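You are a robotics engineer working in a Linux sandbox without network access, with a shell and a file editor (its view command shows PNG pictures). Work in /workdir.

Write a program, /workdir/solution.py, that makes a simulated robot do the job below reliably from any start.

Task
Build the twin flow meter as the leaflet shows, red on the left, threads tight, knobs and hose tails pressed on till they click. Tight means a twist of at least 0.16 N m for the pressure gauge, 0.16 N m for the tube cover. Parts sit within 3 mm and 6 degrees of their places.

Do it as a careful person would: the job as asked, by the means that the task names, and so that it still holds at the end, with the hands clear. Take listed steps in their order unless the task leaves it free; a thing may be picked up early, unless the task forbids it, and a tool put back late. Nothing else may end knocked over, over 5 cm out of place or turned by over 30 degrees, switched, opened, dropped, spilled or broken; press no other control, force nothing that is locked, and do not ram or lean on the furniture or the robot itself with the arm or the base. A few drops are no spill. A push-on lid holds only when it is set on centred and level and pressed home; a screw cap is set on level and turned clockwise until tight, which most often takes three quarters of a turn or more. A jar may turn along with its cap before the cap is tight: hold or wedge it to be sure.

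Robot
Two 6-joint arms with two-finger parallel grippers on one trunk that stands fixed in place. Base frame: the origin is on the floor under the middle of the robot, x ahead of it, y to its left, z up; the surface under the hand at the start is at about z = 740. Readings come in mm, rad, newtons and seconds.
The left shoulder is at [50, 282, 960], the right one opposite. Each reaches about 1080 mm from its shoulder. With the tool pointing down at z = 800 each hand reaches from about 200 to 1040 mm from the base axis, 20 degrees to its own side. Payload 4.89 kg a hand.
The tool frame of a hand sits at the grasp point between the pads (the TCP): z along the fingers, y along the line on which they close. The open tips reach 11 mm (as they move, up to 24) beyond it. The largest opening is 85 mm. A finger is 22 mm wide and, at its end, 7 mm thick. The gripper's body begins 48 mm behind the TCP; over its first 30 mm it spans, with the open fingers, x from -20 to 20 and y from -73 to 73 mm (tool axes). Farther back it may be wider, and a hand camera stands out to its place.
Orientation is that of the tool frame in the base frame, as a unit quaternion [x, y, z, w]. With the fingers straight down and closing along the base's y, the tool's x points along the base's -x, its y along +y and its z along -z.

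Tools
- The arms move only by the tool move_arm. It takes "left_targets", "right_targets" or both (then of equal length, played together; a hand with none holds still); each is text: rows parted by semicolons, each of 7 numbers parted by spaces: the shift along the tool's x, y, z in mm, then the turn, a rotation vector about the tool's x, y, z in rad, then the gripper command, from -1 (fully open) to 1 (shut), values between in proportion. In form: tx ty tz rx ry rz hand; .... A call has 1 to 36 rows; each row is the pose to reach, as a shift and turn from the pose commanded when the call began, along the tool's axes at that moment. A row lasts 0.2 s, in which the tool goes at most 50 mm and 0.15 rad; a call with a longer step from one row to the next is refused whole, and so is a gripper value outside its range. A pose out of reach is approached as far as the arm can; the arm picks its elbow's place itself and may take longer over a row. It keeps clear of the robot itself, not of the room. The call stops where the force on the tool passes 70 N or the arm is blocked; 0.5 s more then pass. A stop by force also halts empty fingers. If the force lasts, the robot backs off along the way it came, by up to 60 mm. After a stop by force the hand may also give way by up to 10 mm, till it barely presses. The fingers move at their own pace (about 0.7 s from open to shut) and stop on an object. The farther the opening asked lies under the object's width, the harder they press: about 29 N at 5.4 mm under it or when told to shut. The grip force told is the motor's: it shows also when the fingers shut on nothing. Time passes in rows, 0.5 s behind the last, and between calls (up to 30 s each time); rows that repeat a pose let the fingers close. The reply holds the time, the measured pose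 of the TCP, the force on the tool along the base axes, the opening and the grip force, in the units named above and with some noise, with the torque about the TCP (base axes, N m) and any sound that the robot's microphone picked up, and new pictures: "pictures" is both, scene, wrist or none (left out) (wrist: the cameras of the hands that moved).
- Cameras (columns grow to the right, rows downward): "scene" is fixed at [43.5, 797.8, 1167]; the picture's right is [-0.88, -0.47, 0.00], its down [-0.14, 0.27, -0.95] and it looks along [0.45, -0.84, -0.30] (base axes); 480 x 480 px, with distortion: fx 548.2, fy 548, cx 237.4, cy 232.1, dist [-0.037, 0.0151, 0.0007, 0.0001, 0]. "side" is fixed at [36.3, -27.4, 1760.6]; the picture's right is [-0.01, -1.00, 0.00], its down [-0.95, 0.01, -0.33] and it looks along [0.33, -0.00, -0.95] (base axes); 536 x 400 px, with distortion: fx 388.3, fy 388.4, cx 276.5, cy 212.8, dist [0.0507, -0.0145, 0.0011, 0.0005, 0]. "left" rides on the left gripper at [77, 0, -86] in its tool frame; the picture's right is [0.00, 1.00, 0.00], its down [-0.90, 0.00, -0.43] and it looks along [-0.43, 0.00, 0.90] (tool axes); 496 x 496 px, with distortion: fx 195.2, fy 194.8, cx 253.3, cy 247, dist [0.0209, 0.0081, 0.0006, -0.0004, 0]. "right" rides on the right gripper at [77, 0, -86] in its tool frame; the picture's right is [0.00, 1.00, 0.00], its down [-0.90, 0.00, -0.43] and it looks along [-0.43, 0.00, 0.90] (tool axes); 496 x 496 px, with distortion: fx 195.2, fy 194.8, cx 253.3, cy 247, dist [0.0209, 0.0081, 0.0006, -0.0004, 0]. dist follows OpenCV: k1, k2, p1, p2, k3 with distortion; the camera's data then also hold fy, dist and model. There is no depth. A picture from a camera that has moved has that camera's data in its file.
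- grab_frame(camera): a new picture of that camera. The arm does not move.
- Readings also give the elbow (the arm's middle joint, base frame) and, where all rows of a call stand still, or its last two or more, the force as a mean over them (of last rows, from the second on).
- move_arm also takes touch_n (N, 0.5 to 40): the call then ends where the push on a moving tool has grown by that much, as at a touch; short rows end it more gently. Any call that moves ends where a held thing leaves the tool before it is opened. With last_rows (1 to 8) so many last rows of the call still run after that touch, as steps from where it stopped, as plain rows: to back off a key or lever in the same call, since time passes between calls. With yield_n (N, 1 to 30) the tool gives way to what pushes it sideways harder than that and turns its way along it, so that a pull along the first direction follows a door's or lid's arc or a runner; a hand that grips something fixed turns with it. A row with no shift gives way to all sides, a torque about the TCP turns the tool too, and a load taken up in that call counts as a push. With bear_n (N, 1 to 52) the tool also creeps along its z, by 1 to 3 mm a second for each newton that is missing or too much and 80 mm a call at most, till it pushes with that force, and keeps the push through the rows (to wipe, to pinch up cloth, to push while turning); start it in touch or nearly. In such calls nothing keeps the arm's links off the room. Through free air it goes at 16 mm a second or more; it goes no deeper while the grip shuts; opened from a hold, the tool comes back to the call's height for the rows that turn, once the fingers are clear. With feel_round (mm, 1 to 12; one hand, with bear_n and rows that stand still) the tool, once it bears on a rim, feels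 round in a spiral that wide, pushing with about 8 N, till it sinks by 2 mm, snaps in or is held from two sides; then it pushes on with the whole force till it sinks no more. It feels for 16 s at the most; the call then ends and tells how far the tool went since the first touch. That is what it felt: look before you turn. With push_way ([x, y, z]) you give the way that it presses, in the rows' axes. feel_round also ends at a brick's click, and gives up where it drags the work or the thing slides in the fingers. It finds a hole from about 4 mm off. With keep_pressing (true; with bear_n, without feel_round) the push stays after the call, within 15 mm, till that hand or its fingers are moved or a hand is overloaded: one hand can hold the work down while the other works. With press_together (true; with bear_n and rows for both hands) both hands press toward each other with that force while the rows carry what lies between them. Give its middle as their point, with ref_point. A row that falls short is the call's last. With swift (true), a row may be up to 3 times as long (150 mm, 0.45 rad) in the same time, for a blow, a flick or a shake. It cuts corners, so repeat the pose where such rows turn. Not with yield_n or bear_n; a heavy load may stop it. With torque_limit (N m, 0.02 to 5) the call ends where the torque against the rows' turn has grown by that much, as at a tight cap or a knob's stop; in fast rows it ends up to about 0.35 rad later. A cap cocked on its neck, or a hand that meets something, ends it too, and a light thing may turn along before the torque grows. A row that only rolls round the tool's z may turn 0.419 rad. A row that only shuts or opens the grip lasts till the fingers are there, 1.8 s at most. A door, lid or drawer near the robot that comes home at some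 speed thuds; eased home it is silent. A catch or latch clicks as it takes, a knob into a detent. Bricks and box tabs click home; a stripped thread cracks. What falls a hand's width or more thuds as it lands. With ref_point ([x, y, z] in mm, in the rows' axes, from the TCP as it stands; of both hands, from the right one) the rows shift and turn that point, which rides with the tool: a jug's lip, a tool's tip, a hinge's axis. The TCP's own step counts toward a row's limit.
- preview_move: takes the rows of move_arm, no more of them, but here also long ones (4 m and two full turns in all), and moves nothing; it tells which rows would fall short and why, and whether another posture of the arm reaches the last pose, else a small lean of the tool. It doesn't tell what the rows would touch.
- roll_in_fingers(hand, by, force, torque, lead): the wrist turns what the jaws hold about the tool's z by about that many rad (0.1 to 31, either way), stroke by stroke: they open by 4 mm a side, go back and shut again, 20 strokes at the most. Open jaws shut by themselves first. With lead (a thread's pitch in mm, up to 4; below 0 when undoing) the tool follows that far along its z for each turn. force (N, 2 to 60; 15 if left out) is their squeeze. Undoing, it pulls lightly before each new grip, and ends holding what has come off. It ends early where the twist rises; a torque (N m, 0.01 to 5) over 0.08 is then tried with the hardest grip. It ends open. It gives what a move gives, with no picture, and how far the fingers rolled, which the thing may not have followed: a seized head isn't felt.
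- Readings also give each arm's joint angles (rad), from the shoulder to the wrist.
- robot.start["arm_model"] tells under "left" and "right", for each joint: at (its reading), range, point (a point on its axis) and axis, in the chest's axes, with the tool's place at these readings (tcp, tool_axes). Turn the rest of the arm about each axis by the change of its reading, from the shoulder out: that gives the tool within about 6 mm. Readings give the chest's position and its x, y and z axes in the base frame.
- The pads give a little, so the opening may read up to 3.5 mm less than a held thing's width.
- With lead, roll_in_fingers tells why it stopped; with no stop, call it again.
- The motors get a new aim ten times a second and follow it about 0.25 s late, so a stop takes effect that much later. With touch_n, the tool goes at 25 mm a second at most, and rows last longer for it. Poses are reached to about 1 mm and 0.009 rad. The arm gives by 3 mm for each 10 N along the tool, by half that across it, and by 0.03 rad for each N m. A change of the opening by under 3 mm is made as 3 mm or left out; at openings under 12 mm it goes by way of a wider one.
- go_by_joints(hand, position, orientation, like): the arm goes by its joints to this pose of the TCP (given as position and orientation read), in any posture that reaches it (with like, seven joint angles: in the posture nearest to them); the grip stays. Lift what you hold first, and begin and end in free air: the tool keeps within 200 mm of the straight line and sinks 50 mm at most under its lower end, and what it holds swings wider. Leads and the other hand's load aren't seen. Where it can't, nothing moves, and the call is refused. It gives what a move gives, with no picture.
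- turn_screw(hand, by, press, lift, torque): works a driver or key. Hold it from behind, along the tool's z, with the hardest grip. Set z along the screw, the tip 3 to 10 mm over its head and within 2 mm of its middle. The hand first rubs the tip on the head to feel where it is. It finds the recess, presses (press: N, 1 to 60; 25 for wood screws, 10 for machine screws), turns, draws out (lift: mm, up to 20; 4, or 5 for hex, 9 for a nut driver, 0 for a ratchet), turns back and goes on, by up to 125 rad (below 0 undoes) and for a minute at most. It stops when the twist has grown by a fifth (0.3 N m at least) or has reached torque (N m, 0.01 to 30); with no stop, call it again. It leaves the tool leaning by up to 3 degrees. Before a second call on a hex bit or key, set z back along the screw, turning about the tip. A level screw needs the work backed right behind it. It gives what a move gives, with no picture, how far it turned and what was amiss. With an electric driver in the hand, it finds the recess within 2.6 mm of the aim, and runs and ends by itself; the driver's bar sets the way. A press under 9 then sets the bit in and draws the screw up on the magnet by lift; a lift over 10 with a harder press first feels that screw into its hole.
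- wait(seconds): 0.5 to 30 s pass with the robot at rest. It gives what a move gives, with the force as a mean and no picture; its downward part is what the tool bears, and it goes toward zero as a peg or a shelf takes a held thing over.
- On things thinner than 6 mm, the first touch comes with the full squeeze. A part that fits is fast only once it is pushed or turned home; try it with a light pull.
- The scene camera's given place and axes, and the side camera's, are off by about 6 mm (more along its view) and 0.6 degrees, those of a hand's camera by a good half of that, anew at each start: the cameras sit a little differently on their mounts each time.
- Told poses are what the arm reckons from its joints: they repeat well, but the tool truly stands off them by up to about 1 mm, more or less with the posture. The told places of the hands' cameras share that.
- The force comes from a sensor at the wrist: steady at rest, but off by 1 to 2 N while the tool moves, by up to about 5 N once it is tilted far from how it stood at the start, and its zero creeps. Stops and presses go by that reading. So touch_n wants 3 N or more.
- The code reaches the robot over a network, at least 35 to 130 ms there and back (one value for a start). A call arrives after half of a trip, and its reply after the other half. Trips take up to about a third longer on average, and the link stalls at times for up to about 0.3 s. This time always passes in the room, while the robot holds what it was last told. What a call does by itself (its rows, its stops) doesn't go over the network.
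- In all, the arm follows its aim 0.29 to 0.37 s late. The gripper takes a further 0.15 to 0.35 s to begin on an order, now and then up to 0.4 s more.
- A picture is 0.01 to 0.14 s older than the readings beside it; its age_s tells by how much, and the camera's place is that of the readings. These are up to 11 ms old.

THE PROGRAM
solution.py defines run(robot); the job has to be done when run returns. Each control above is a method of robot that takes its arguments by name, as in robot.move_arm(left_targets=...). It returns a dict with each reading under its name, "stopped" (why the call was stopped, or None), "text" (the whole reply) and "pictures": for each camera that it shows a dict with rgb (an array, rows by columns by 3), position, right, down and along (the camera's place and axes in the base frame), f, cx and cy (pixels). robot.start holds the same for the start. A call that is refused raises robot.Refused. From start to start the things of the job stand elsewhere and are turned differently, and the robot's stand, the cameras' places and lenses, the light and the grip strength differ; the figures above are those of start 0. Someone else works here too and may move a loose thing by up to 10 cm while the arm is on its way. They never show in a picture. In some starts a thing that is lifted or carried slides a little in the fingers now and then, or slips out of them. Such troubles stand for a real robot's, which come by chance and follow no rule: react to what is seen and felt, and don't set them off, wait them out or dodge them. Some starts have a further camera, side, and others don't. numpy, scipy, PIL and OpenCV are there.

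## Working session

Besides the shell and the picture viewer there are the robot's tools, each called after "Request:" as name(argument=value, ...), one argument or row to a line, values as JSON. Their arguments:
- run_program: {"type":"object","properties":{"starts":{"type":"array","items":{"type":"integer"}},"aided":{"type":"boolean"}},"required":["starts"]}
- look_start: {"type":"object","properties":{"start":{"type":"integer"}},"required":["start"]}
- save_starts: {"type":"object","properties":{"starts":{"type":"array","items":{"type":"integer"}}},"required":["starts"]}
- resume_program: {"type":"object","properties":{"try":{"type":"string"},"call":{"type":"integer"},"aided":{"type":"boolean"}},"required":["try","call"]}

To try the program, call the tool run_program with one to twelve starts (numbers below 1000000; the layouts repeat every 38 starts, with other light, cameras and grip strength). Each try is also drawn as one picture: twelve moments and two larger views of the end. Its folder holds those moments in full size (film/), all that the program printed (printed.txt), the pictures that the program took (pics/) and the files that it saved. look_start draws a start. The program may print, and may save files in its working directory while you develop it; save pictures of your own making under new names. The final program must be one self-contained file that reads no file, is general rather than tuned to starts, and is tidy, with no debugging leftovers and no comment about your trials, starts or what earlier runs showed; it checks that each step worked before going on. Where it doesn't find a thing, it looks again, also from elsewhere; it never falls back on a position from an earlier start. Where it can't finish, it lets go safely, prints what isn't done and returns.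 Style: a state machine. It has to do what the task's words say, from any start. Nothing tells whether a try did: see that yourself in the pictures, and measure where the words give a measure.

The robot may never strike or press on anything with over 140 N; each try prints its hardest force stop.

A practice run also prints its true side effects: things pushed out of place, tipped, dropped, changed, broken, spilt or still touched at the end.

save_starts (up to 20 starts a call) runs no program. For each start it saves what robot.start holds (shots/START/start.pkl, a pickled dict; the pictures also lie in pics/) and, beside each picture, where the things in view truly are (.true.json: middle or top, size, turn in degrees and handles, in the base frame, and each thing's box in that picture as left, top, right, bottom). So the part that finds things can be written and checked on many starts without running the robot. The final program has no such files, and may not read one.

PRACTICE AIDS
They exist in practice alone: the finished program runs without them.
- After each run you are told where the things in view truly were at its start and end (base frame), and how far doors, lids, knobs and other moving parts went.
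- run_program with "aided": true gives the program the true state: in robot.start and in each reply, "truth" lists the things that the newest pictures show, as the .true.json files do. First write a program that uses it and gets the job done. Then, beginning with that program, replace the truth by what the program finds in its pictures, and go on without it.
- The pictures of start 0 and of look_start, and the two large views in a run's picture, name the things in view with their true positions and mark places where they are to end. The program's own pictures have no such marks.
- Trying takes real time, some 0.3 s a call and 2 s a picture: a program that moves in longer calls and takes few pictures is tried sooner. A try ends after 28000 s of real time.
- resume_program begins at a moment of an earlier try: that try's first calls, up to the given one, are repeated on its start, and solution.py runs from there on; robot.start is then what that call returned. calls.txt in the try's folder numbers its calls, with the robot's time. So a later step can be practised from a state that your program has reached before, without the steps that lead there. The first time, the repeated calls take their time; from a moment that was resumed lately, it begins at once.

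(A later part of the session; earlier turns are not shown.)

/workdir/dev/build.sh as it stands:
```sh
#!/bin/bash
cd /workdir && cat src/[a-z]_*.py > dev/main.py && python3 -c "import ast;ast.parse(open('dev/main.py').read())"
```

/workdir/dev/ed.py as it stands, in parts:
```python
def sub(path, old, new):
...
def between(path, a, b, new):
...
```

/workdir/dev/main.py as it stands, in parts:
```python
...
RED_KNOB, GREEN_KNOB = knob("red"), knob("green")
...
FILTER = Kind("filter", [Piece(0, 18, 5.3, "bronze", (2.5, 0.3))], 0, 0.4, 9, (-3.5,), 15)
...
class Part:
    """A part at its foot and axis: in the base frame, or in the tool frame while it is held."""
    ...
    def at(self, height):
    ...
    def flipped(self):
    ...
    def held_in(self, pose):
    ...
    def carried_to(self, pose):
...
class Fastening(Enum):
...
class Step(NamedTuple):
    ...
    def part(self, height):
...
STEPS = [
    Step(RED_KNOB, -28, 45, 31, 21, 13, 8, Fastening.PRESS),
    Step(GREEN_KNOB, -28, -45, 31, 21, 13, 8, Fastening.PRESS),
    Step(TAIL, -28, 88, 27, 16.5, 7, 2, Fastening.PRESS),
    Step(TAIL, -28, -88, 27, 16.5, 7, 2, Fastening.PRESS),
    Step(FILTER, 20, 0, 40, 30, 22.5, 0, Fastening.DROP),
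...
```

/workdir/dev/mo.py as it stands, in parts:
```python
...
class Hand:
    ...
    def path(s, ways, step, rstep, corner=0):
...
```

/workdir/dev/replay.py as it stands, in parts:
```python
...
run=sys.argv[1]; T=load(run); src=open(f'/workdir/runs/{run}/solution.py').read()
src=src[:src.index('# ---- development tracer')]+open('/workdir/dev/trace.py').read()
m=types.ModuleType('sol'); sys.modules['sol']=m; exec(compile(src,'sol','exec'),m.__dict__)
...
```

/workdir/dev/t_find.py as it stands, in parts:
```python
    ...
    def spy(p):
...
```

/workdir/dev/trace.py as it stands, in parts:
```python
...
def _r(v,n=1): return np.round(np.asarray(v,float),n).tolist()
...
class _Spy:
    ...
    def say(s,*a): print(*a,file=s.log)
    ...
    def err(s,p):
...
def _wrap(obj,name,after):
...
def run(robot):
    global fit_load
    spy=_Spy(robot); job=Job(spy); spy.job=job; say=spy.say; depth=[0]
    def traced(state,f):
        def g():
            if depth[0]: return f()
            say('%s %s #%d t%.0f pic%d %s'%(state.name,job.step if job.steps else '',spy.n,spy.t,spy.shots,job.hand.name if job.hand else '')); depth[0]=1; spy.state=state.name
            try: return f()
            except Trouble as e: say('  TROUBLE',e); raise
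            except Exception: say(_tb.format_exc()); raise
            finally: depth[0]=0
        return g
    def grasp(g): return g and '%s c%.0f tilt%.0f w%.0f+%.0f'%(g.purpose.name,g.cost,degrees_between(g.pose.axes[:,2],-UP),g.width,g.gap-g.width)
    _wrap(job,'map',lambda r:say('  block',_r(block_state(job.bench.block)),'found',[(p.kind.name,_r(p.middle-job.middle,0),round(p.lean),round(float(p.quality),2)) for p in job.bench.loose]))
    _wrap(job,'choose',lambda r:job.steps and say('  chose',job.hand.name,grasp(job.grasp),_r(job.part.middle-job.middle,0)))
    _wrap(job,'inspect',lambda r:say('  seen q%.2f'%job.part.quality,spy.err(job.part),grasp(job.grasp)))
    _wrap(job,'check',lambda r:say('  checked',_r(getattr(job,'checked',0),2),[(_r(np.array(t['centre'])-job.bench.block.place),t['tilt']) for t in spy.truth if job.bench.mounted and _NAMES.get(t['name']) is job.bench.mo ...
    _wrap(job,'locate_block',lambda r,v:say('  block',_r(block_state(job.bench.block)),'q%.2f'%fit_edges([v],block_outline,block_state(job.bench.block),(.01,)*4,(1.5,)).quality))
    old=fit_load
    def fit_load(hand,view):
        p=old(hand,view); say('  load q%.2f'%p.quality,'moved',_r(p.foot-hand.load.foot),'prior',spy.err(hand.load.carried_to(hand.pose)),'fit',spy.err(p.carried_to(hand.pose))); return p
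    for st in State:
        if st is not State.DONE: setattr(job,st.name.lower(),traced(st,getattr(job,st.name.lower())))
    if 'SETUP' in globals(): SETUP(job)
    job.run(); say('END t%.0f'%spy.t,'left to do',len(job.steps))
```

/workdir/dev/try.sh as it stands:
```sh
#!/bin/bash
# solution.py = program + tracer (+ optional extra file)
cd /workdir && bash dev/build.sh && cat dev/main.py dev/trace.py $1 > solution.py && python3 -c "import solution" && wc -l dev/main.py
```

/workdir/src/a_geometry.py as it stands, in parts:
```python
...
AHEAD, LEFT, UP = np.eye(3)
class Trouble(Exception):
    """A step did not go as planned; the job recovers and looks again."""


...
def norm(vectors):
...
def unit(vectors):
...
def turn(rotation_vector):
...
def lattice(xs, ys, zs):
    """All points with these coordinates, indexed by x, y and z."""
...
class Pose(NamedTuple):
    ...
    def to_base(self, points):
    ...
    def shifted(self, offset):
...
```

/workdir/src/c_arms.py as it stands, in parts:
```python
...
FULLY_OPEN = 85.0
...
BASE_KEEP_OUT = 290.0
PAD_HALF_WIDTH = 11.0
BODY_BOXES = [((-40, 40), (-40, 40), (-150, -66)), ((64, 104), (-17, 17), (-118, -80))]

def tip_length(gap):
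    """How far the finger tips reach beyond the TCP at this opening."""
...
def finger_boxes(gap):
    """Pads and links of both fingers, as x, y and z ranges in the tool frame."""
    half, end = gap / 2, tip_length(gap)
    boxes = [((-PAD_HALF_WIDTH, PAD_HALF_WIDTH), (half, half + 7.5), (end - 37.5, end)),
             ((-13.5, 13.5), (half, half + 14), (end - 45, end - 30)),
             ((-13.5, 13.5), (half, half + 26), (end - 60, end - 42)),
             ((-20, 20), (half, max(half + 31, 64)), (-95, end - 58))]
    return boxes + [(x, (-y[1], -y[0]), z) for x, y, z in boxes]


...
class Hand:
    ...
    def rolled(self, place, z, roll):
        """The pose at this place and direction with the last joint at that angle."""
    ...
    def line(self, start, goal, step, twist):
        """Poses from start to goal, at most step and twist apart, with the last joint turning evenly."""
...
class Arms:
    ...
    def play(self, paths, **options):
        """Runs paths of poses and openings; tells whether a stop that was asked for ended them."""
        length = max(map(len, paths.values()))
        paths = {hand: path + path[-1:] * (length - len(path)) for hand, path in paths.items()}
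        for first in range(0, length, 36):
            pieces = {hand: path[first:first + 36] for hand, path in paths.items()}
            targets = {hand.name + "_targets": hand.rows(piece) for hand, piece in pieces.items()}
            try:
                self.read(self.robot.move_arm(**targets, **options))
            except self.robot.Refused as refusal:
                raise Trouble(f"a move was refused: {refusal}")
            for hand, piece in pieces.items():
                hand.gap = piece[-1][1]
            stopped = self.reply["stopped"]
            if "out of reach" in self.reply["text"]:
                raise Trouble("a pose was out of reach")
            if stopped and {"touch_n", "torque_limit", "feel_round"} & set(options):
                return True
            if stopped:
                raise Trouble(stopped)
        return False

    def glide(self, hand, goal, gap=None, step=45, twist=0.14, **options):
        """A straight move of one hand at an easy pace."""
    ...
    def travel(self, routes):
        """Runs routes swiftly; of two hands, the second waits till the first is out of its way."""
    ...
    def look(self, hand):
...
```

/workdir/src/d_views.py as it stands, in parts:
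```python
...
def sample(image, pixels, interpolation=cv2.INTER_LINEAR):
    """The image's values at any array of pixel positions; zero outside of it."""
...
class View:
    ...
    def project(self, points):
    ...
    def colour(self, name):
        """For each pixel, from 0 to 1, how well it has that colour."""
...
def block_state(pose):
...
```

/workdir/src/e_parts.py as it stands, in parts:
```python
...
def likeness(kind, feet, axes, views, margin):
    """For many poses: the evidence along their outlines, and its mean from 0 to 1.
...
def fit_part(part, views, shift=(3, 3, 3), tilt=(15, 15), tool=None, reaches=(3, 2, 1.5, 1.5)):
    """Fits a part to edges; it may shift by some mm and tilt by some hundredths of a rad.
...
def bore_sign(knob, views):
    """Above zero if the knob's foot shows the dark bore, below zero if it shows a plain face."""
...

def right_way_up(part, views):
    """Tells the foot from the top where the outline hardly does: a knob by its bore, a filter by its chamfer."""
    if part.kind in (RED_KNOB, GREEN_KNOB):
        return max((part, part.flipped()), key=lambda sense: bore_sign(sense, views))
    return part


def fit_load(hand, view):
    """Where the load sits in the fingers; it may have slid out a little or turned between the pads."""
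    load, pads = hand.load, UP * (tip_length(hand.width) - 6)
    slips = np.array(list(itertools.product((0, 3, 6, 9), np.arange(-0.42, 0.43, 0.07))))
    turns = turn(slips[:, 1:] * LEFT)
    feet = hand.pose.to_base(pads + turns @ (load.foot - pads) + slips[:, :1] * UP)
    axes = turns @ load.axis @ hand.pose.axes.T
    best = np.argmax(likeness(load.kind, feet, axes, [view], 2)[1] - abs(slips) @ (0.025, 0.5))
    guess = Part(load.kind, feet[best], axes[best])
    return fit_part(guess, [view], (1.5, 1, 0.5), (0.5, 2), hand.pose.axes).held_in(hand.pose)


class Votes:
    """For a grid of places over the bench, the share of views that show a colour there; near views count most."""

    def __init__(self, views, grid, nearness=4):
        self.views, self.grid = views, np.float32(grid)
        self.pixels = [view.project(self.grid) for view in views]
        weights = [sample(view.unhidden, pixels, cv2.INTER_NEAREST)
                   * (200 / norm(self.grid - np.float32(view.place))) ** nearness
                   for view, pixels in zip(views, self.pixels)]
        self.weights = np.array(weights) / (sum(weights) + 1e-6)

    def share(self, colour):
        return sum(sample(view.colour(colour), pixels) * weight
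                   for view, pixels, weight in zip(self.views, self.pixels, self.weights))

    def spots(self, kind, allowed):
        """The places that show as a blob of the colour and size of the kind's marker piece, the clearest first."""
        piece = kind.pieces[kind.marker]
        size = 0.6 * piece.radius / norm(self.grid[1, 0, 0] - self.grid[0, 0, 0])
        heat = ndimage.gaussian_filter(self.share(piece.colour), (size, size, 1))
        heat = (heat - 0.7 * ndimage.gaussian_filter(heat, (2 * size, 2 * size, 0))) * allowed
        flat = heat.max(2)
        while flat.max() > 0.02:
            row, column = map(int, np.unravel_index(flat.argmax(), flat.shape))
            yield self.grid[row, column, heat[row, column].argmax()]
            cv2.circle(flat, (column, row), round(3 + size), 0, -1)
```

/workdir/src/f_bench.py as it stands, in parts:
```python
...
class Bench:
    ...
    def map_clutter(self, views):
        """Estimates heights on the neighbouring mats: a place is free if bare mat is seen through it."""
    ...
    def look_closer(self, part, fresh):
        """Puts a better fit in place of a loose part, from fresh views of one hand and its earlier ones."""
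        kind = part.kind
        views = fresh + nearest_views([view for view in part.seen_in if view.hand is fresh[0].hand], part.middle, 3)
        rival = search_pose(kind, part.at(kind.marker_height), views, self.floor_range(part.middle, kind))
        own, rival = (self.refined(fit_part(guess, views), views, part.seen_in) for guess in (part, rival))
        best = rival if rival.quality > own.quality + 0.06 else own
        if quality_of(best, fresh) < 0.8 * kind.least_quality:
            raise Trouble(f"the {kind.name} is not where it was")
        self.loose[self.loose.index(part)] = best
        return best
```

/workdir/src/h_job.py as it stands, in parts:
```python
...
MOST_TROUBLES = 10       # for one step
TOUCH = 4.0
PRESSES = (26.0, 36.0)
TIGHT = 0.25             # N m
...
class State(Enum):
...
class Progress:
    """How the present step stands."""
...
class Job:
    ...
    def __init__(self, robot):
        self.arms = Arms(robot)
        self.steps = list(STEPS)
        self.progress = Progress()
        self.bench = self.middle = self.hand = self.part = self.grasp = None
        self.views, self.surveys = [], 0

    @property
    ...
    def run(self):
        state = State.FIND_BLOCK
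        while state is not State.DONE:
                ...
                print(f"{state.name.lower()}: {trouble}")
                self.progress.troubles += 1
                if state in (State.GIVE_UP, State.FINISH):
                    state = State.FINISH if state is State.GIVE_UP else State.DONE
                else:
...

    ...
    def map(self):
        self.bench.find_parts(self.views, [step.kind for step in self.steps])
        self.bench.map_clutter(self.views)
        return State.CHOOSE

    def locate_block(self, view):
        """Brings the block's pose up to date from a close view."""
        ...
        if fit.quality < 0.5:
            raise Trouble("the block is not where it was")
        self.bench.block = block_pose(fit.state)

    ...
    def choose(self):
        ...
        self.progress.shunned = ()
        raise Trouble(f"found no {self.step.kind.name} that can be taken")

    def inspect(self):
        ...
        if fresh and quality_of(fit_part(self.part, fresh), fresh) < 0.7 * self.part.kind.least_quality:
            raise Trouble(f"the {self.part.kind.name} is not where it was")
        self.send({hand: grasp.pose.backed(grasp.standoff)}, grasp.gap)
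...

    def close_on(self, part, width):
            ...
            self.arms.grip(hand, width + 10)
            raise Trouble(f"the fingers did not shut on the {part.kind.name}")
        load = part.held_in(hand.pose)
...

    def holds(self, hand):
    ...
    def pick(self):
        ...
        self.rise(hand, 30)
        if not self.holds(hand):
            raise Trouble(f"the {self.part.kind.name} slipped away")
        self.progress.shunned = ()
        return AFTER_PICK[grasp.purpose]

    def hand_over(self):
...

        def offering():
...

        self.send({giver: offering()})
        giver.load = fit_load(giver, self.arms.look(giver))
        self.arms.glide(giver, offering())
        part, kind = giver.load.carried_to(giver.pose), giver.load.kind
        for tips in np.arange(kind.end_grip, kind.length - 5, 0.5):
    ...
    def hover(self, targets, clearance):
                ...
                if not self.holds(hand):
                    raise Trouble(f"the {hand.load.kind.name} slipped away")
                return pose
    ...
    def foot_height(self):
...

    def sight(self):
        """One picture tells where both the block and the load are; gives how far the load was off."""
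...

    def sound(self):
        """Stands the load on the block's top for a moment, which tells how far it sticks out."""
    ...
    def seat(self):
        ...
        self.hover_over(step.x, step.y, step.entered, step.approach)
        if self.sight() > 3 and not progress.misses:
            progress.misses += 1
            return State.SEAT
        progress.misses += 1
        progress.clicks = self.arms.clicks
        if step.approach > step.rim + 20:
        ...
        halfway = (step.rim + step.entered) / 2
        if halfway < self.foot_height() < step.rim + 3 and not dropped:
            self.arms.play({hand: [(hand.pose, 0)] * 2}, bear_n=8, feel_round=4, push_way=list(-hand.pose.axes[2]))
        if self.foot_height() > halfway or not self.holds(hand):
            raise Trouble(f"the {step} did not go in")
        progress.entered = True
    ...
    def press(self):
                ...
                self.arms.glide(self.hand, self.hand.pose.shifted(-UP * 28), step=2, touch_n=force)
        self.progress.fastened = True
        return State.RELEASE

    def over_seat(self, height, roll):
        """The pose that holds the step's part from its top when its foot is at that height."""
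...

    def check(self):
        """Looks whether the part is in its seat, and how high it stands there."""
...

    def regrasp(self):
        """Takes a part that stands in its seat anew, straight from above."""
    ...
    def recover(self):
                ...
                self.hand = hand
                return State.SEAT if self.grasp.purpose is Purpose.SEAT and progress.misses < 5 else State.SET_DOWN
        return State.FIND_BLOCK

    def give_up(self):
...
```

```bash
cd /workdir && export OMP_NUM_THREADS=1 OPENBLAS_NUM_THREADS=1; python3 - <<'EOF'
import sys; sys.path.insert(0,'dev')
from ed import *
sub('a_geometry.py','''    """A step did not go as planned; the job recovers and looks again."""
''','''    """A step did not go as planned; the job recovers and tries again."""


class Lost(Trouble):
    """Something is not where it was thought to be; the job surveys the bench anew."""
''')
sub('c_arms.py','''             ((-13.5, 13.5), (half, half + 14), (end - 45, end - 30)),
''','''             ((-8, 8), (half, half + 14), (end - 30, end - 6)),
             ((-13.5, 13.5), (half, half + 16), (end - 45, end - 30)),
''')
sub('c_arms.py','''            if stopped and {"touch_n",''','''            if stopped and "left the tool" in stopped:
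                raise Lost("the part slipped out of the fingers")
            if stopped and {"touch_n",''')
between('e_parts.py','def right_way_up','class Votes','''def right_way_up(part, views):
    """Tells a knob's foot from its top, which the outline does not."""
    if part.kind in (RED_KNOB, GREEN_KNOB):
        return max((part, part.flipped()), key=lambda sense: bore_sign(sense, views))
    return part


def slipped_load(hand, view, slides):
    """Where the load sits if the picture leaves no doubt that it has slid or turned between the pads, else None."""
    load, pads = hand.load, UP * (tip_length(hand.width) - 6)
    slips = np.array(list(itertools.product((-6, -3, 0, 3, 6), np.arange(-0.42, 0.43, 0.105), slides)))
    turns = turn(slips[:, 1:2] * LEFT)
    feet = hand.pose.to_base(pads + turns @ (load.foot - pads) + slips * [1, 0, 1])
    axes = turns @ load.axis @ hand.pose.axes.T
    best = np.argmax(likeness(load.kind, feet, axes, [view], 2)[1] - abs(slips) @ (0.012, 0.25, 0.008))
    slipped = fit_part(Part(load.kind, feet[best], axes[best]), [view], (1.5, 0.4, 0.1 * max(slides) + 0.01), (0.3, 3),
                       hand.pose.axes)
    expected, ends = load.carried_to(hand.pose), np.array([0, load.kind.length])
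    apart = norm(np.cross(slipped.at(ends) - expected.at(ends), unit(expected.at(ends) - view.place))).max()
    nearby = fit_part(expected, [view], (0.7, 0.4, 0.3), (0.3, 1), hand.pose.axes)
    return slipped.held_in(hand.pose) if apart > 2 and slipped.quality > nearby.quality + 0.13 else None


def seated_height(step, block, view):
    """How high a view shows the step's part to stand in its seat; None if it is not there."""
    kind = step.kind
    if step.fastening is Fastening.DROP:
        top = block.to_base((step.x, step.y, step.home + kind.length) + lattice((-2, 0, 2), (-2, 0, 2), [0]))
        return step.home if kind is FILTER or sample(view.colour(kind.widest.colour), view.project(top)).mean() > 0.3 else None
    heights = np.arange(step.home - 3, step.entered + 4, 0.5)
    feet = block.to_base([(step.x, step.y, height) for height in heights])
    qualities = likeness(kind, feet, np.resize(UP, feet.shape), [view], 1.2)[1]
    return heights[qualities.argmax()] if qualities.max() > 0.8 * kind.least_quality else None


''')
sub('f_bench.py','raise Trouble(f"the {kind.name} is not where it was")','raise Lost(f"the {kind.name} is not where it was")')
sub('h_job.py','raise Trouble("the block is not where it was")','raise Lost("the block is not where it was")')
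sub('h_job.py','raise Trouble(f"found no {self.step','raise Lost(f"found no {self.step')
sub('h_job.py','raise Trouble(f"the {self.part.kind.name} is not where','raise Lost(f"the {self.part.kind.name} is not where')
sub('h_job.py','raise Trouble(f"the fingers did not shut','raise Lost(f"the fingers did not shut')
sub('h_job.py','raise Trouble(f"the {self.part.kind.name} slipped','raise Lost(f"the {self.part.kind.name} slipped')
sub('h_job.py','raise Trouble(f"the {hand.load.kind.name} slipped','raise Lost(f"the {hand.load.kind.name} slipped')
sub('h_job.py','''                self.progress.troubles += 1
''','''                self.progress.troubles += 1
                self.lost |= isinstance(trouble, Lost)
''')
sub('h_job.py','''        self.views, self.surveys = [], 0
''','''        self.views, self.surveys, self.lost = [], 0, True
''')
sub('h_job.py','''        self.bench.map_clutter(self.views)
''','''        self.bench.map_clutter(self.views)
        self.lost = False
''')
sub('h_job.py','''        giver.load = fit_load(giver, self.arms.look(giver))
        self.arms.glide(giver, offering())
''','''        if slipped := slipped_load(giver, self.arms.look(giver), SLIDES):
            giver.load = slipped
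            self.arms.glide(giver, offering())
''')
sub('h_job.py','TOUCH = 4.0\n','SLIDES = (0, 3, 6, 9)    # by which a load may have come out of the fingers\nTOUCH = 4.0\n')
between('h_job.py','    def sight(self','    def sound','''    def sight(self, slides):
        """One picture tells where both the block and the load are; tells whether the load has slipped."""
        view = self.arms.look(self.hand)
        self.locate_block(view)
        slipped = slipped_load(self.hand, view, slides)
        self.hand.load = slipped or self.hand.load
        return slipped is not None

''')
sub('h_job.py','''        if self.sight() > 3 and not progress.misses:
            progress.misses += 1
            return State.SEAT
        progress.misses += 1
''','''        progress.misses += 1
        if self.sight(SLIDES if progress.misses == 1 else (0,)) and progress.misses == 1:
            return State.SEAT
''')
sub('h_job.py','''            self.sight()
''','''            self.sight((0,))
''')
sub('h_job.py','''step.rim + 3 and not dropped:''','''step.rim + 3 and step.rim < 50:''')
sub('h_job.py','''        if self.foot_height() > halfway or not self.holds(hand):
''','''        if not self.holds(hand):
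            raise Lost(f"the {step} slipped away")
        if self.foot_height() > halfway:
''')
sub('h_job.py','''        self.progress.fastened = True
        return State.RELEASE

    def over_seat''','''        self.progress.fastened = self.arms.clicks > self.progress.clicks
        return State.RELEASE

    def over_seat''')
between('h_job.py','    def check(self','    def regrasp','''    def look_at_seat(self, roll):
        """A view from aslant, or from straight above if the part is dropped into a bore."""
        hand, step = self.hand, self.step
        seat = self.bench.block.to_base((step.x, step.y, max(step.entered + step.kind.length, 62) + 40))
        pose = hand.rolled(seat, -UP, roll)
        if step.fastening is Fastening.DROP:
            pose = pose.shifted(-CAMERA_OFFSET * pose.axes[:, 0])
        self.arms.travel({hand: [(between, FULLY_OPEN) for between in hand.line(hand.pose, pose, 50, 0.38) + [pose]]})
        view = self.arms.look(hand)
        self.locate_block(view)
        return view

    def check(self):
        """Looks whether the part is in its seat, from a second side if need be, and whether it is home."""
        step, progress = self.step, self.progress
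        first = np.clip(self.hand.roll(self.hand.pose), -2, 2)
        for roll in (first, first - math.copysign(1.8, first)):
            view = self.look_at_seat(roll)
            if (height := seated_height(step, self.bench.block, view)) is not None:
                break
        else:
            progress.entered = progress.fastened = False
            raise Lost(f"the {step} is not in its seat")
        if step.fastening is Fastening.PRESS and height < (step.home + step.entered) / 2:
            progress.fastened = True
        if not progress.fastened:
            progress.troubles += 1
            return State.REGRASP if progress.troubles <= MOST_TROUBLES else State.GIVE_UP
        self.bench.mounted.append(step.part(step.home))
        self.steps.pop(0)
        self.progress = Progress()
        return State.FIND_BLOCK if self.lost and self.steps else State.CHOOSE

''')
sub('c_arms.py','PAD_HALF_WIDTH = 11.0\n','PAD_HALF_WIDTH, CAMERA_OFFSET = 11.0, 77.0\n')
sub('h_job.py','''else State.SET_DOWN
        return State.FIND_BLOCK
''','''else State.SET_DOWN
        return State.FIND_BLOCK if self.lost else State.CHOOSE
''')
# tracer
between('/workdir/dev/trace.py','    old=fit_load','    for st in State:','''    old=slipped_load
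    def slipped_load(hand,view,slides):
        p=old(hand,view,slides); say('  load',spy.err(hand.load.carried_to(hand.pose)),*(('SLIPPED q%.2f'%p.quality,_r(p.foot-hand.load.foot),spy.err(p.carried_to(hand.pose))) if p else ())); return p
    old2=seated_height
    def seated_height(step,block,view):
        r=old2(step,block,view); say('  seated',r,spy.err(step.part(step.home).carried_to(block))); return r
''')
sub('/workdir/dev/trace.py','global fit_load','global slipped_load,seated_height')
between('/workdir/dev/trace.py',"    _wrap(job,'check'","    _wrap(job,'locate_block'",'')
sub('/workdir/dev/trace.py',"""say('  block',_r(block_state(job.bench.block)),'q%.2f'%""","""say('  block',_r(block_state(job.bench.block)[[0,1,3]]),'q%.2f'%""")
EOF
bash dev/try.sh; cat dev/t_plan.py | head -50
```

```text
1867 dev/main.py
import sys,time,glob,pickle; sys.path.insert(0,'/workdir/dev')
from main import *
KN={k.name:k for k in (GAUGE,COVER,RED_KNOB,GREEN_KNOB,TUBE,TAIL,FILTER,RED_FLOAT,GREEN_FLOAT)}
ORDER=[RED_KNOB,GREEN_KNOB,TAIL,TAIL,FILTER,GAUGE,TUBE,TUBE,RED_FLOAT,GREEN_FLOAT,COVER,COVER]
def why(B,g):
    S=B.solids(g.pose.place,1e9); pts=g.pose.to_base(hand_points(round(g.gap))); gaps=np.array([s(pts).min() for s in S])
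    N=['plate','leaf','table','blue','green','yellow']+['hold']*7+['block']*2+['fit']*9+[p.kind.name[-4:] for p in B.parts()]
    return ' '+','.join('%s%.1f'%(N[i],gaps[i]) for i in gaps.argsort() if gaps[i]<2.8)+(' i%.0f'%B.intrusion(pts) if B.intrusion(pts)>1 else '')
for f in sorted(glob.glob('/tmp/bench_*.pkl')):
    bl,mat,parts,cl=pickle.load(open(f,'rb')); B=Bench(bl,mat); B.clutter=cl; B.loose=[Part(KN[n],a,b,q) for n,a,b,q in parts]
    H=Hand('left',1),Hand('right',-1)
    for h in H: h.pose=Pose(np.array([450,200.*h.side,950]),downward())
    out=[]; t0=time.process_time()
    for k in ORDER:
        c=[p for p in B.loose if p.kind is k]
        if not c: continue
        p=c[0]
        G=[next(ranked_grasps(B,h,p),None) for h in H]; g=min((g for g in G if g),key=lambda g:g.cost,default=None)
        if g is None: out.append('%s NONE'%k.name)
        elif g.cost>(38 if g.purpose is Purpose.PASS_ON else 20): out.append('%s l%.0f %s %.0f t%.0f w%.0f+%.0f'%(k.name,p.lean,g.purpose.name,g.cost,degrees_between(g.pose.axes[:,2],-UP),g.width,g.gap-g.width)+why(B,g))
        B.loose.remove(p)
    print(f[11:-4],int(f[11:-4])%38,'%.0fs'%(time.process_time()-t0),' | '.join(out))
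```

```bash
cd /workdir && export OMP_NUM_THREADS=1 OPENBLAS_NUM_THREADS=1; ls /tmp/bench_*.pkl | wc -l; python3 dev/t_plan.py | cut -c1-420; python3 dev/layouts.py | cut -c1-330 | grep -E '^ ?(31|36|5|8|17) '
```

```text
16
152 0 4s hose tail l90 MOVE 62 t0 w17+10  | filter l0 SEAT 24 t0 w11+10 blue2.2
153 1 5s hose tail l90 MOVE 70 t15 w8+10 
154 2 5s hose tail l91 MOVE 76 t22 w17+10  | green float l0 SEAT 22 t0 w10+10 blue2.2
155 3 3s hose tail l90 PASS_ON 46 t0 w17+6  | hose tail l90 MOVE 73 t15 w8+10  | green float l0 SEAT 24 t10 w10+10 
156 4 3s hose tail l90 MOVE 71 t15 w8+10  | green float l0 SEAT 27 t0 w10+10 blue2.2
160 8 2s hose tail l90 MOVE 79 t0 w47+10  | filter l90 MOVE 103 t30 w11+10  i43
161 9 5s filter l90 MOVE 121 t40 w11+10 blue2.7 i107
162 10 4s hose tail l90 PASS_ON 64 t0 w17+10 blue1.3 i26 | red float l90 MOVE 105 t30 w10+10  i22
163 11 5s hose tail l90 MOVE 68 t0 w46+10  | gauge l48 SEAT 53 t12 w50+6 block1.8
164 12 3s green knob l34 SEAT 21 t24 w27+10  | hose tail l90 PASS_ON 39 t0 w17+10 hold2.7
166 14 6s red knob l24 SEAT 20 t14 w27+10  | green knob l29 SEAT 20 t9 w27+10  | hose tail l90 MOVE 74 t15 w8+10  | filter l90 MOVE 144 t30 w11+10 blue1.6 i297 | green float l0 SEAT 85 t10 w10+6 green2.2,over2.6,blue2.8 i97
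167 15 3s red knob l28 SEAT 23 t20 w27+10  | hose tail l90 PASS_ON 44 t0 w17+10 block1.7 | red float l0 SEAT 36 t0 w10+10 blue2.2 i14
31 31 6s hose tail NONE | hose tail l90 MOVE 66 t30 w17+10  | tube cover l91 MOVE 85 t22 w36+10  i19
32 32 2s hose tail l90 PASS_ON 48 t0 w17+10  i59 | filter l90 MOVE 62 t0 w11+10 table2.3
5 5 5s hose tail l90 PASS_ON 51 t0 w17+6 hold1.5
6 6 3s red knob l30 SEAT 23 t10 w27+10  | hose tail l90 PASS_ON 43 t0 w17+10 hold2.8 | hose tail l92 PASS_ON 38 t2 w17+10 blue2.5 | gauge l48 SEAT 28 t20 w50+10  | green float l0 SEAT 26 t10 w10+10 
5 [370, 0] Kr(-108,-124,13 t90 y-88) Kg(-40,254,19) T(65,225,17 t100 y-90) T(37,-152,18 t90 y-52) F(90,169,19) G(113,-29,31) Fr(-97,-218,9) Fg(-73,142,19) C(-4,147,29 t91 y161) C(120,-175,61)
8 [420, 0] Kr(-81,-118,19) Kg(-108,245,13 t86 y71) T(45,126,18 t90 y7) T(49,-171,18 t90 y8) F(-84,-216,5 t90 y-2) G(120,-36,31) Fr(97,51,19) Fg(85,319,19) C(68,198,29 t91 y-66) C(138,-203,29 t91 y47)
17 [470, -50] Kr(-79,-65,19) Kg(-105,107,13 t86 y81) T(60,143,35) T(93,-108,18 t90 y56) F(-32,-153,19) G(118,-41,31) Fr(41,-166,19) Fg(145,231,19) C(60,216,29 t91 y-89) C(120,-175,61)
31 [420, -50] Kr(-24,-150,19) Kg(-22,193,19) T(46,220,9 t90 y79) T(67,-176,18 t90 y64) F(127,31,19) G(-90,83,21 t24 y12) Fr(139,-248,19) Fg(109,146,19) C(116,212,28 t91 y66) C(120,-175,61)
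36 [370, 100] Kr(-98,-108,9) Kg(-63,194,19) T(40,214,9 t90 y-79) T(47,-162,18 t90 y-26) F(-41,143,19) G(110,25,31) Fr(-71,-23,19) Fg(13,293,19) C(100,200,28 t90 y-65) C(-55,-188,28 t90 y110)
```

```bash
cd /workdir && cat > dev/x_port.py <<'EOF'
def SETUP(job):
    old=job.map
    def once():
        r=old(); job.map=old
        steps=job.steps; job.steps=[STEPS[4]]; job.look_at_seat(0.5); job.steps=steps
        return r
    job.map=once
EOF
bash dev/try.sh dev/x_port.py
```

```text
1867 dev/main.py
```

Request:
run_program(
  starts=[43,46,47,49,52,67,75,55],
  aided=true,
)

```text
start 43: the program ran to its end; ended at 657 s after 488 calls; force stops 0; side effects: none; picture: runs/013_start43/film.png
truly, at the start (base frame, mm): sintered filter middle [460.0, 169.0, 759.0], turned 69.0 degrees; flow tube middle [498.0, 110.0, 792.0], turned -90.0 degrees; red float middle [273.0, -218.0, 749.0], turned 38.0 degrees; flow tube middle [498.0, -110.0, 792.0], turned -90.0 degrees; green float middle [297.0, 142.0, 759.0], turned 89.0 degrees; pressure gauge middle [483.0, -29.0, 771.0], turned -24.0 degrees; tube cover middle [366.0, 147.0, 769.0], turned 161.0 degrees; red valve knob middle [262.0, -124.0, 753.0], turned -88.0 degrees; hose tail middle [435.0, 225.0, 757.0], turned -90.0 degrees; tube cover middle [490.0, -175.0, 801.0], turned -90.0 degrees; green valve knob middle [330.0, 254.0, 759.0], turned 151.0 degrees; hose tail middle [407.0, -152.0, 758.0], turned -52.0 degrees; light wall switch middle [736.0, 120.0, 1148.0], turned to 8.0 degrees (shut -8.0, open 8.0); room light switch middle [736.0, 320.0, 1148.0], turned to 8.0 degrees (shut -8.0, open 8.0); flow meter leaflet middle [642.0, 0.0, 873.0], turned -90.0 degrees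; new drive roll middle [440.0, -261.0, 757.0], turned -56.0 degrees
truly, at the end (base frame, mm): sintered filter middle [390.0, 0.0, 795.0], turned 71.0 degrees; flow tube middle [395.0, 66.0, 828.0], turned -97.0 degrees; red float middle [395.0, 65.0, 817.0], turned 86.0 degrees; flow tube middle [392.0, -66.0, 828.0], turned -72.0 degrees; green float middle [393.0, -65.0, 817.0], turned 60.0 degrees; pressure gauge middle [390.0, 0.0, 827.0], turned -15.0 degrees; tube cover middle [393.0, -66.0, 838.0], turned -124.0 degrees; red valve knob middle [343.0, 46.0, 803.0], turned 92.0 degrees; hose tail middle [344.0, 89.0, 811.0], turned 114.0 degrees; tube cover middle [395.0, 66.0, 838.0], turned -54.0 degrees; green valve knob middle [341.0, -44.0, 803.0], turned 105.0 degrees; hose tail middle [341.0, -87.0, 811.0], turned -88.0 degrees; retaining knob middle [373.0, -457.0, 836.0], turned -90.0 degrees; retaining knob middle [373.0, -373.0, 836.0], turned -90.0 degrees; wire drive leaflet middle [642.0, -435.0, 873.0], turned -90.0 degrees; torch leaflet middle [642.0, 435.0, 873.0], turned -90.0 degrees
truly, parts that move: light wall switch turns from -8 (shut) to 8 (open) degrees: 8 at the start, 8 to 8 on the way, 8 at the end; room light switch turns from -8 (shut) to 8 (open) degrees: 8 at the start, 8 to 8 on the way, 8 at the end
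seat: the left red knob did not go in
seat: the right tube cover did not go in
The flow meter is built.

start 46: the program ran to its end; ended at 706 s after 552 calls; force stops 0; side effects: none; picture: runs/013_start46/film.png
truly, at the start (base frame, mm): sintered filter middle [336.0, -216.0, 745.0], turned -2.0 degrees; flow tube middle [548.0, 110.0, 792.0], turned -90.0 degrees; red float middle [517.0, 51.0, 759.0], turned -169.0 degrees; flow tube middle [548.0, -110.0, 792.0], turned -90.0 degrees; green float middle [505.0, 319.0, 759.0], turned -52.0 degrees; pressure gauge middle [540.0, -36.0, 771.0], turned -145.0 degrees; tube cover middle [488.0, 198.0, 769.0], turned -66.0 degrees; red valve knob middle [339.0, -118.0, 759.0], turned -90.0 degrees; hose tail middle [465.0, 126.0, 758.0], turned 7.0 degrees; tube cover middle [558.0, -203.0, 769.0], turned 47.0 degrees; green valve knob middle [312.0, 245.0, 753.0], turned 71.0 degrees; hose tail middle [469.0, -171.0, 758.0], turned 8.0 degrees; retaining knob middle [423.0, -373.0, 836.0], turned -90.0 degrees; rusty drive roll middle [423.0, -373.0, 815.0], turned -90.0 degrees; push-on nozzle middle [530.0, 260.0, 780.0], turned -90.0 degrees; wire liner middle [540.0, 330.0, 794.0], turned -90.0 degrees
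truly, at the end (base frame, mm): sintered filter middle [438.0, -1.0, 795.0], turned -91.0 degrees; flow tube middle [444.0, 65.0, 828.0], turned -92.0 degrees; red float middle [444.0, 66.0, 817.0], turned 174.0 degrees; flow tube middle [441.0, -67.0, 828.0], turned -76.0 degrees; green float middle [442.0, -67.0, 817.0], turned -130.0 degrees; pressure gauge middle [439.0, -1.0, 827.0], turned -137.0 degrees; tube cover middle [444.0, 65.0, 838.0], turned 127.0 degrees; red valve knob middle [392.0, 45.0, 803.0], turned -48.0 degrees; hose tail middle [389.0, -88.0, 811.0], turned -121.0 degrees; tube cover middle [441.0, -67.0, 838.0], turned -98.0 degrees; green valve knob middle [390.0, -45.0, 803.0], turned 132.0 degrees; hose tail middle [392.0, 88.0, 811.0], turned -94.0 degrees; retaining knob middle [423.0, -457.0, 836.0], turned -90.0 degrees; retaining knob middle [423.0, -373.0, 836.0], turned -90.0 degrees; burnt drive roll middle [423.0, -457.0, 815.0], turned -90.0 degrees; wire drive leaflet middle [692.0, -435.0, 873.0], turned -90.0 degrees
truly, parts that move: light wall switch turns from -8 (shut) to 8 (open) degrees: 8 at the start, 8 to 8 on the way, 8 at the end
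pick: the fingers did not shut on the hose tail
The flow meter is built.

start 47: the program ran to its end; ended at 645 s after 464 calls; force stops 0; side effects: none; picture: runs/013_start47/film.png
truly, at the start (base frame, mm): sintered filter middle [440.0, -166.0, 745.0], turned 3.0 degrees; flow tube middle [598.0, 160.0, 792.0], turned -90.0 degrees; red float middle [433.0, -107.0, 759.0], turned 34.0 degrees; flow tube middle [598.0, -60.0, 792.0], turned -90.0 degrees; green float middle [371.0, 52.0, 749.0], turned 9.0 degrees; pressure gauge middle [594.0, 13.0, 771.0], turned 115.0 degrees; tube cover middle [412.0, 232.0, 768.0], turned -111.0 degrees; red valve knob middle [490.0, -90.0, 759.0], turned 0.0 degrees; hose tail middle [526.0, 251.0, 758.0], turned 53.0 degrees; tube cover middle [590.0, -125.0, 801.0], turned -90.0 degrees; green valve knob middle [476.0, 193.0, 759.0], turned 177.0 degrees; hose tail middle [530.0, -93.0, 775.0], turned -90.0 degrees; room light switch middle [836.0, 370.0, 1148.0], turned to 8.0 degrees (shut -8.0, open 8.0); light wall switch middle [836.0, 170.0, 1148.0], turned to 8.0 degrees (shut -8.0, open 8.0); retaining knob middle [473.0, -323.0, 836.0], turned -90.0 degrees; rusty drive roll middle [473.0, -323.0, 815.0], turned -90.0 degrees
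truly, at the end (base frame, mm): sintered filter middle [490.0, 53.0, 795.0], turned -60.0 degrees; flow tube middle [494.0, -14.0, 828.0], turned -104.0 degrees; red float middle [495.0, 117.0, 817.0], turned 79.0 degrees; flow tube middle [494.0, 118.0, 828.0], turned -14.0 degrees; green float middle [493.0, -13.0, 817.0], turned -22.0 degrees; pressure gauge middle [490.0, 52.0, 827.0], turned 139.0 degrees; tube cover middle [494.0, -14.0, 838.0], turned -141.0 degrees; red valve knob middle [442.0, 97.0, 803.0], turned 3.0 degrees; hose tail middle [442.0, -36.0, 811.0], turned 109.0 degrees; tube cover middle [494.0, 118.0, 838.0], turned -52.0 degrees; green valve knob middle [442.0, 7.0, 803.0], turned 152.0 degrees; hose tail middle [442.0, 140.0, 811.0], turned -75.0 degrees; retaining knob middle [473.0, -407.0, 836.0], turned -90.0 degrees; wire liner middle [590.0, 380.0, 794.0], turned -90.0 degrees; torch leaflet middle [742.0, 485.0, 873.0], turned -90.0 degrees; burnt drive roll middle [473.0, -407.0, 815.0], turned -90.0 degrees
truly, parts that move: room light switch turns from -8 (shut) to 8 (open) degrees: 8 at the start, 8 to 8 on the way, 8 at the end; light wall switch turns from -8 (shut) to 8 (open) degrees: 8 at the start, 8 to 8 on the way, 8 at the end
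seat: the left flow tube did not go in
The flow meter is built.

start 49: the program ran to its end; ended at 557 s after 467 calls; force stops 0; side effects: none; picture: runs/013_start49/film.png
truly, at the start (base frame, mm): sintered filter middle [274.0, 90.0, 759.0], turned -22.0 degrees; flow tube middle [448.0, 60.0, 792.0], turned -90.0 degrees; red float middle [251.0, -62.0, 759.0], turned 128.0 degrees; flow tube middle [448.0, -160.0, 792.0], turned -90.0 degrees; green float middle [412.0, 13.0, 759.0], turned -167.0 degrees; pressure gauge middle [427.0, -72.0, 768.0], turned -61.0 degrees; tube cover middle [440.0, 125.0, 801.0], turned -90.0 degrees; red valve knob middle [291.0, -204.0, 759.0], turned -74.0 degrees; hose tail middle [330.0, 115.0, 758.0], turned -40.0 degrees; tube cover middle [440.0, -225.0, 801.0], turned -90.0 degrees; green valve knob middle [221.0, 147.0, 749.0], turned -30.0 degrees; hose tail middle [352.0, -210.0, 758.0], turned -81.0 degrees; light wall switch middle [686.0, 70.0, 1148.0], turned to 8.0 degrees (shut -8.0, open 8.0); new drive roll middle [390.0, -311.0, 757.0], turned -56.0 degrees; retaining knob middle [323.0, -423.0, 836.0], turned -90.0 degrees; flow meter leaflet middle [592.0, -50.0, 873.0], turned -90.0 degrees
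truly, at the end (base frame, mm): sintered filter middle [347.0, -41.0, 795.0], turned -26.0 degrees; flow tube middle [349.0, -108.0, 828.0], turned -105.0 degrees; red float middle [353.0, 26.0, 817.0], turned 154.0 degrees; flow tube middle [352.0, 25.0, 828.0], turned -62.0 degrees; green float middle [348.0, -107.0, 817.0], turned -169.0 degrees; pressure gauge middle [346.0, -42.0, 827.0], turned -29.0 degrees; tube cover middle [440.0, 125.0, 801.0], turned -90.0 degrees; red valve knob middle [300.0, 5.0, 803.0], turned -75.0 degrees; hose tail middle [301.0, 48.0, 811.0], turned 108.0 degrees; tube cover middle [309.0, -214.0, 801.0], turned -120.0 degrees; green valve knob middle [297.0, -85.0, 803.0], turned -75.0 degrees; hose tail middle [296.0, -128.0, 811.0], turned -136.0 degrees; retaining knob middle [323.0, -423.0, 836.0], turned -90.0 degrees; retaining knob middle [323.0, -507.0, 836.0], turned -90.0 degrees; wire drive leaflet middle [592.0, -485.0, 873.0], turned -90.0 degrees; rusty drive roll middle [323.0, -423.0, 815.0], turned -90.0 degrees
truly, parts that move: light wall switch turns from -8 (shut) to 8 (open) degrees: 8 at the start, 8 to 8 on the way, 8 at the end
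seat: the left tube cover did not go in
seat: the block is not where it was
seat: the block is not where it was
seat: the block is not where it was
seat: the block is not where it was
seat: the block is not where it was
seat: the block is not where it was
seat: the block is not where it was
seat: the block is not where it was
seat: the block is not where it was
seat: the block is not where it was
Not done: left tube cover, right tube cover

start 52: the program ran to its end; ended at 397 s after 331 calls; force stops 0; side effects: none; picture: runs/013_start52/film.png
truly, at the start (base frame, mm): sintered filter middle [409.0, 217.0, 745.0], turned 174.0 degrees; flow tube middle [448.0, 110.0, 792.0], turned -90.0 degrees; red float middle [392.0, -155.0, 759.0], turned 58.0 degrees; flow tube middle [448.0, -110.0, 792.0], turned -90.0 degrees; green float middle [467.0, 215.0, 749.0], turned 150.0 degrees; pressure gauge middle [445.0, 0.0, 775.0], turned -90.0 degrees; tube cover middle [440.0, 175.0, 801.0], turned -90.0 degrees; red valve knob middle [224.0, -83.0, 754.0], turned -146.0 degrees; hose tail middle [380.0, 170.0, 758.0], turned 28.0 degrees; tube cover middle [264.0, -162.0, 769.0], turned 163.0 degrees; green valve knob middle [223.0, 144.0, 754.0], turned 144.0 degrees; hose tail middle [413.0, -97.0, 758.0], turned -63.0 degrees; light wall switch middle [686.0, 120.0, 1148.0], turned to 8.0 degrees (shut -8.0, open 8.0); wire liner middle [440.0, 330.0, 794.0], turned -90.0 degrees; push-on nozzle middle [430.0, 260.0, 780.0], turned -90.0 degrees; torch leaflet middle [592.0, 435.0, 873.0], turned -90.0 degrees
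truly, at the end (base frame, mm): sintered filter middle [409.0, 217.0, 745.0], turned 174.0 degrees; flow tube middle [448.0, 110.0, 792.0], turned -90.0 degrees; red float middle [392.0, -155.0, 759.0], turned 58.0 degrees; flow tube middle [448.0, -110.0, 792.0], turned -90.0 degrees; green float middle [467.0, 215.0, 749.0], turned 150.0 degrees; pressure gauge middle [445.0, 0.0, 775.0], turned -90.0 degrees; tube cover middle [440.0, 175.0, 801.0], turned -90.0 degrees; red valve knob middle [288.0, 46.0, 803.0], turned -106.0 degrees; hose tail middle [291.0, -87.0, 811.0], turned 105.0 degrees; tube cover middle [264.0, -162.0, 769.0], turned 163.0 degrees; green valve knob middle [290.0, -44.0, 803.0], turned 112.0 degrees; hose tail middle [287.0, 89.0, 811.0], turned 118.0 degrees; wire liner middle [440.0, 330.0, 794.0], turned -90.0 degrees; push-on nozzle middle [430.0, 261.0, 780.0], turned -89.0 degrees; heavy contact tip middle [365.0, 310.0, 769.0], turned -90.0 degrees; gas diffuser middle [325.0, 257.0, 756.0], turned -90.0 degrees
truly, parts that move: light wall switch turns from -8 (shut) to 8 (open) degrees: 8 at the start, 8 to 8 on the way, 8 at the end
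hand_over: the hands met on the way in
pick: the fingers did not shut on the hose tail
pick: the fingers met something on the way in
pick: the fingers met something on the way in
pick: the fingers met something on the way in
pick: the fingers met something on the way in
choose: found no filter that can be taken
find_block: a pose was out of reach
recover: a pose was out of reach
recover: a pose was out of reach
recover: a pose was out of reach
recover: a pose was out of reach
recover: a pose was out of reach
finish: a pose was out of reach
Not done: filter, gauge, left flow tube, right flow tube, left red float, right green float, left tube cover, right tube cover

start 67: the program did not end by itself; ended at 285 s after 237 calls; force stops 0; side effects: fm tail purge is still touched; picture: runs/013_start67/film.png
truly, at the start (base frame, mm): sintered filter middle [293.0, 174.0, 749.0], turned 69.0 degrees; flow tube middle [448.0, 60.0, 792.0], turned -90.0 degrees; red float middle [221.0, -29.0, 749.0], turned 69.0 degrees; flow tube middle [448.0, -160.0, 792.0], turned -90.0 degrees; green float middle [398.0, 168.0, 745.0], turned 3.0 degrees; pressure gauge middle [441.0, -75.0, 771.0], turned -134.0 degrees; tube cover middle [440.0, 125.0, 801.0], turned -90.0 degrees; red valve knob middle [352.0, -198.0, 759.0], turned 118.0 degrees; hose tail middle [333.0, 96.0, 758.0], turned -85.0 degrees; tube cover middle [234.0, -139.0, 768.0], turned 119.0 degrees; green valve knob middle [241.0, 170.0, 754.0], turned -54.0 degrees; hose tail middle [425.0, -190.0, 758.0], turned -28.0 degrees; wire liner middle [440.0, 280.0, 794.0], turned -90.0 degrees; room light switch middle [686.0, 270.0, 1148.0], turned to 8.0 degrees (shut -8.0,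 open 8.0); torch leaflet middle [592.0, 385.0, 873.0], turned -90.0 degrees; push-on nozzle middle [430.0, 210.0, 780.0], turned -90.0 degrees
truly, at the end (base frame, mm): sintered filter middle [293.0, 174.0, 749.0], turned 69.0 degrees; flow tube middle [448.0, 60.0, 792.0], turned -90.0 degrees; red float middle [221.0, -29.0, 749.0], turned 69.0 degrees; flow tube middle [448.0, -160.0, 792.0], turned -90.0 degrees; green float middle [398.0, 168.0, 745.0], turned 3.0 degrees; pressure gauge middle [441.0, -75.0, 771.0], turned -134.0 degrees; tube cover middle [440.0, 125.0, 801.0], turned -90.0 degrees; red valve knob middle [292.0, -5.0, 803.0], turned 177.0 degrees; hose tail middle [292.0, 38.0, 811.0], turned 114.0 degrees; tube cover middle [234.0, -139.0, 768.0], turned 119.0 degrees; green valve knob middle [292.0, -95.0, 803.0], turned -61.0 degrees; hose tail middle [292.0, -138.0, 812.0], turned 110.0 degrees; flow meter block middle [330.0, -50.0, 783.0], turned -90.0 degrees; new drive roll middle [300.0, -311.0, 757.0], turned -73.0 degrees; new drive roll middle [390.0, -311.0, 757.0], turned -56.0 degrees; neck sleeve middle [445.0, 560.0, 784.0], turned -90.0 degrees
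truly, parts that move: room light switch turns from -8 (shut) to 8 (open) degrees: 8 at the start, 8 to 8 on the way, 8 at the end; light wall switch turns from -8 (shut) to 8 (open) degrees: 8 at the start, 8 to 8 on the way, 8 at the end
pick: the part slipped out of the fingers

start 75: the program ran to its end; ended at 703 s after 480 calls; force stops 0; side effects: none; picture: runs/013_start75/film.png
truly, at the start (base frame, mm): sintered filter middle [451.0, -130.0, 759.0], turned 35.0 degrees; flow tube middle [598.0, 160.0, 792.0], turned -90.0 degrees; red float middle [428.0, -85.0, 759.0], turned 26.0 degrees; flow tube middle [598.0, -60.0, 792.0], turned -90.0 degrees; green float middle [488.0, 360.0, 759.0], turned 159.0 degrees; pressure gauge middle [415.0, 265.0, 765.0], turned 53.0 degrees; tube cover middle [526.0, 265.0, 769.0], turned -42.0 degrees; red valve knob middle [389.0, -126.0, 759.0], turned -175.0 degrees; hose tail middle [505.0, 198.0, 758.0], turned 101.0 degrees; tube cover middle [604.0, 13.0, 769.0], turned -136.0 degrees; green valve knob middle [387.0, 170.0, 759.0], turned -62.0 degrees; hose tail middle [613.0, -114.0, 758.0], turned -70.0 degrees; wire liner middle [590.0, 380.0, 794.0], turned -90.0 degrees; room light switch middle [836.0, 370.0, 1148.0], turned to 8.0 degrees (shut -8.0, open 8.0); torch leaflet middle [742.0, 485.0, 873.0], turned -90.0 degrees; push-on nozzle middle [580.0, 310.0, 780.0], turned -90.0 degrees
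truly, at the end (base frame, mm): sintered filter middle [488.0, 49.0, 795.0], turned 33.0 degrees; flow tube middle [496.0, 116.0, 828.0], turned -105.0 degrees; red float middle [495.0, 116.0, 817.0], turned 62.0 degrees; flow tube middle [489.0, -17.0, 828.0], turned -90.0 degrees; green float middle [489.0, -16.0, 817.0], turned 82.0 degrees; pressure gauge middle [488.0, 49.0, 827.0], turned 61.0 degrees; tube cover middle [489.0, -17.0, 838.0], turned 101.0 degrees; red valve knob middle [443.0, 97.0, 803.0], turned -81.0 degrees; hose tail middle [445.0, 140.0, 811.0], turned 120.0 degrees; tube cover middle [496.0, 115.0, 838.0], turned 131.0 degrees; green valve knob middle [438.0, 7.0, 803.0], turned -80.0 degrees; hose tail middle [436.0, -36.0, 811.0], turned 105.0 degrees; retaining knob middle [473.0, -407.0, 836.0], turned -90.0 degrees; wire liner middle [590.0, 380.0, 794.0], turned -90.0 degrees; torch leaflet middle [742.0, 485.0, 873.0], turned -90.0 degrees; burnt drive roll middle [473.0, -407.0, 815.0], turned -90.0 degrees
truly, parts that move: room light switch turns from -8 (shut) to 8 (open) degrees: 8 at the start, 8 to 8 on the way, 8 at the end
The flow meter is built.

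start 55: the program did not end by itself; ended at 181 s after 178 calls; force stops 0; side effects: none; picture: runs/013_start55/film.png
truly, at the start (base frame, mm): sintered filter middle [438.0, -203.0, 759.0], turned 48.0 degrees; flow tube middle [598.0, 60.0, 792.0], turned -90.0 degrees; red float middle [511.0, -216.0, 759.0], turned 12.0 degrees; flow tube middle [598.0, -160.0, 792.0], turned -90.0 degrees; green float middle [615.0, 181.0, 759.0], turned -58.0 degrees; pressure gauge middle [588.0, -91.0, 771.0], turned 96.0 degrees; tube cover middle [530.0, 166.0, 769.0], turned -89.0 degrees; red valve knob middle [391.0, -115.0, 759.0], turned -154.0 degrees; hose tail middle [530.0, 93.0, 775.0], turned -90.0 degrees; tube cover middle [590.0, -225.0, 801.0], turned -90.0 degrees; green valve knob middle [365.0, 57.0, 753.0], turned 81.0 degrees; hose tail middle [563.0, -158.0, 758.0], turned 56.0 degrees; retaining knob middle [473.0, -423.0, 836.0], turned -90.0 degrees; rusty drive roll middle [473.0, -423.0, 815.0], turned -90.0 degrees; new drive roll middle [540.0, -311.0, 757.0], turned -56.0 degrees; new drive roll middle [450.0, -311.0, 757.0], turned -73.0 degrees
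truly, at the end (base frame, mm): sintered filter middle [438.0, -203.0, 759.0], turned 48.0 degrees; flow tube middle [598.0, 60.0, 792.0], turned -90.0 degrees; red float middle [511.0, -216.0, 759.0], turned 12.0 degrees; flow tube middle [598.0, -160.0, 792.0], turned -90.0 degrees; green float middle [615.0, 181.0, 759.0], turned -58.0 degrees; pressure gauge middle [588.0, -91.0, 771.0], turned 96.0 degrees; tube cover middle [530.0, 166.0, 769.0], turned -89.0 degrees; red valve knob middle [442.0, -5.0, 803.0], turned -154.0 degrees; hose tail middle [530.0, 93.0, 775.0], turned -83.0 degrees; tube cover middle [590.0, -225.0, 801.0], turned -90.0 degrees; green valve knob middle [442.0, -95.0, 803.0], turned -134.0 degrees; hose tail middle [563.0, -158.0, 758.0], turned 56.0 degrees; flow meter leaflet middle [742.0, -50.0, 873.0], turned -90.0 degrees; wire drive leaflet middle [742.0, -485.0, 873.0], turned -90.0 degrees; retaining knob middle [473.0, -423.0, 836.0], turned -90.0 degrees; rusty drive roll middle [473.0, -423.0, 815.0], turned -90.0 degrees
seat: the part slipped out of the fingers
```

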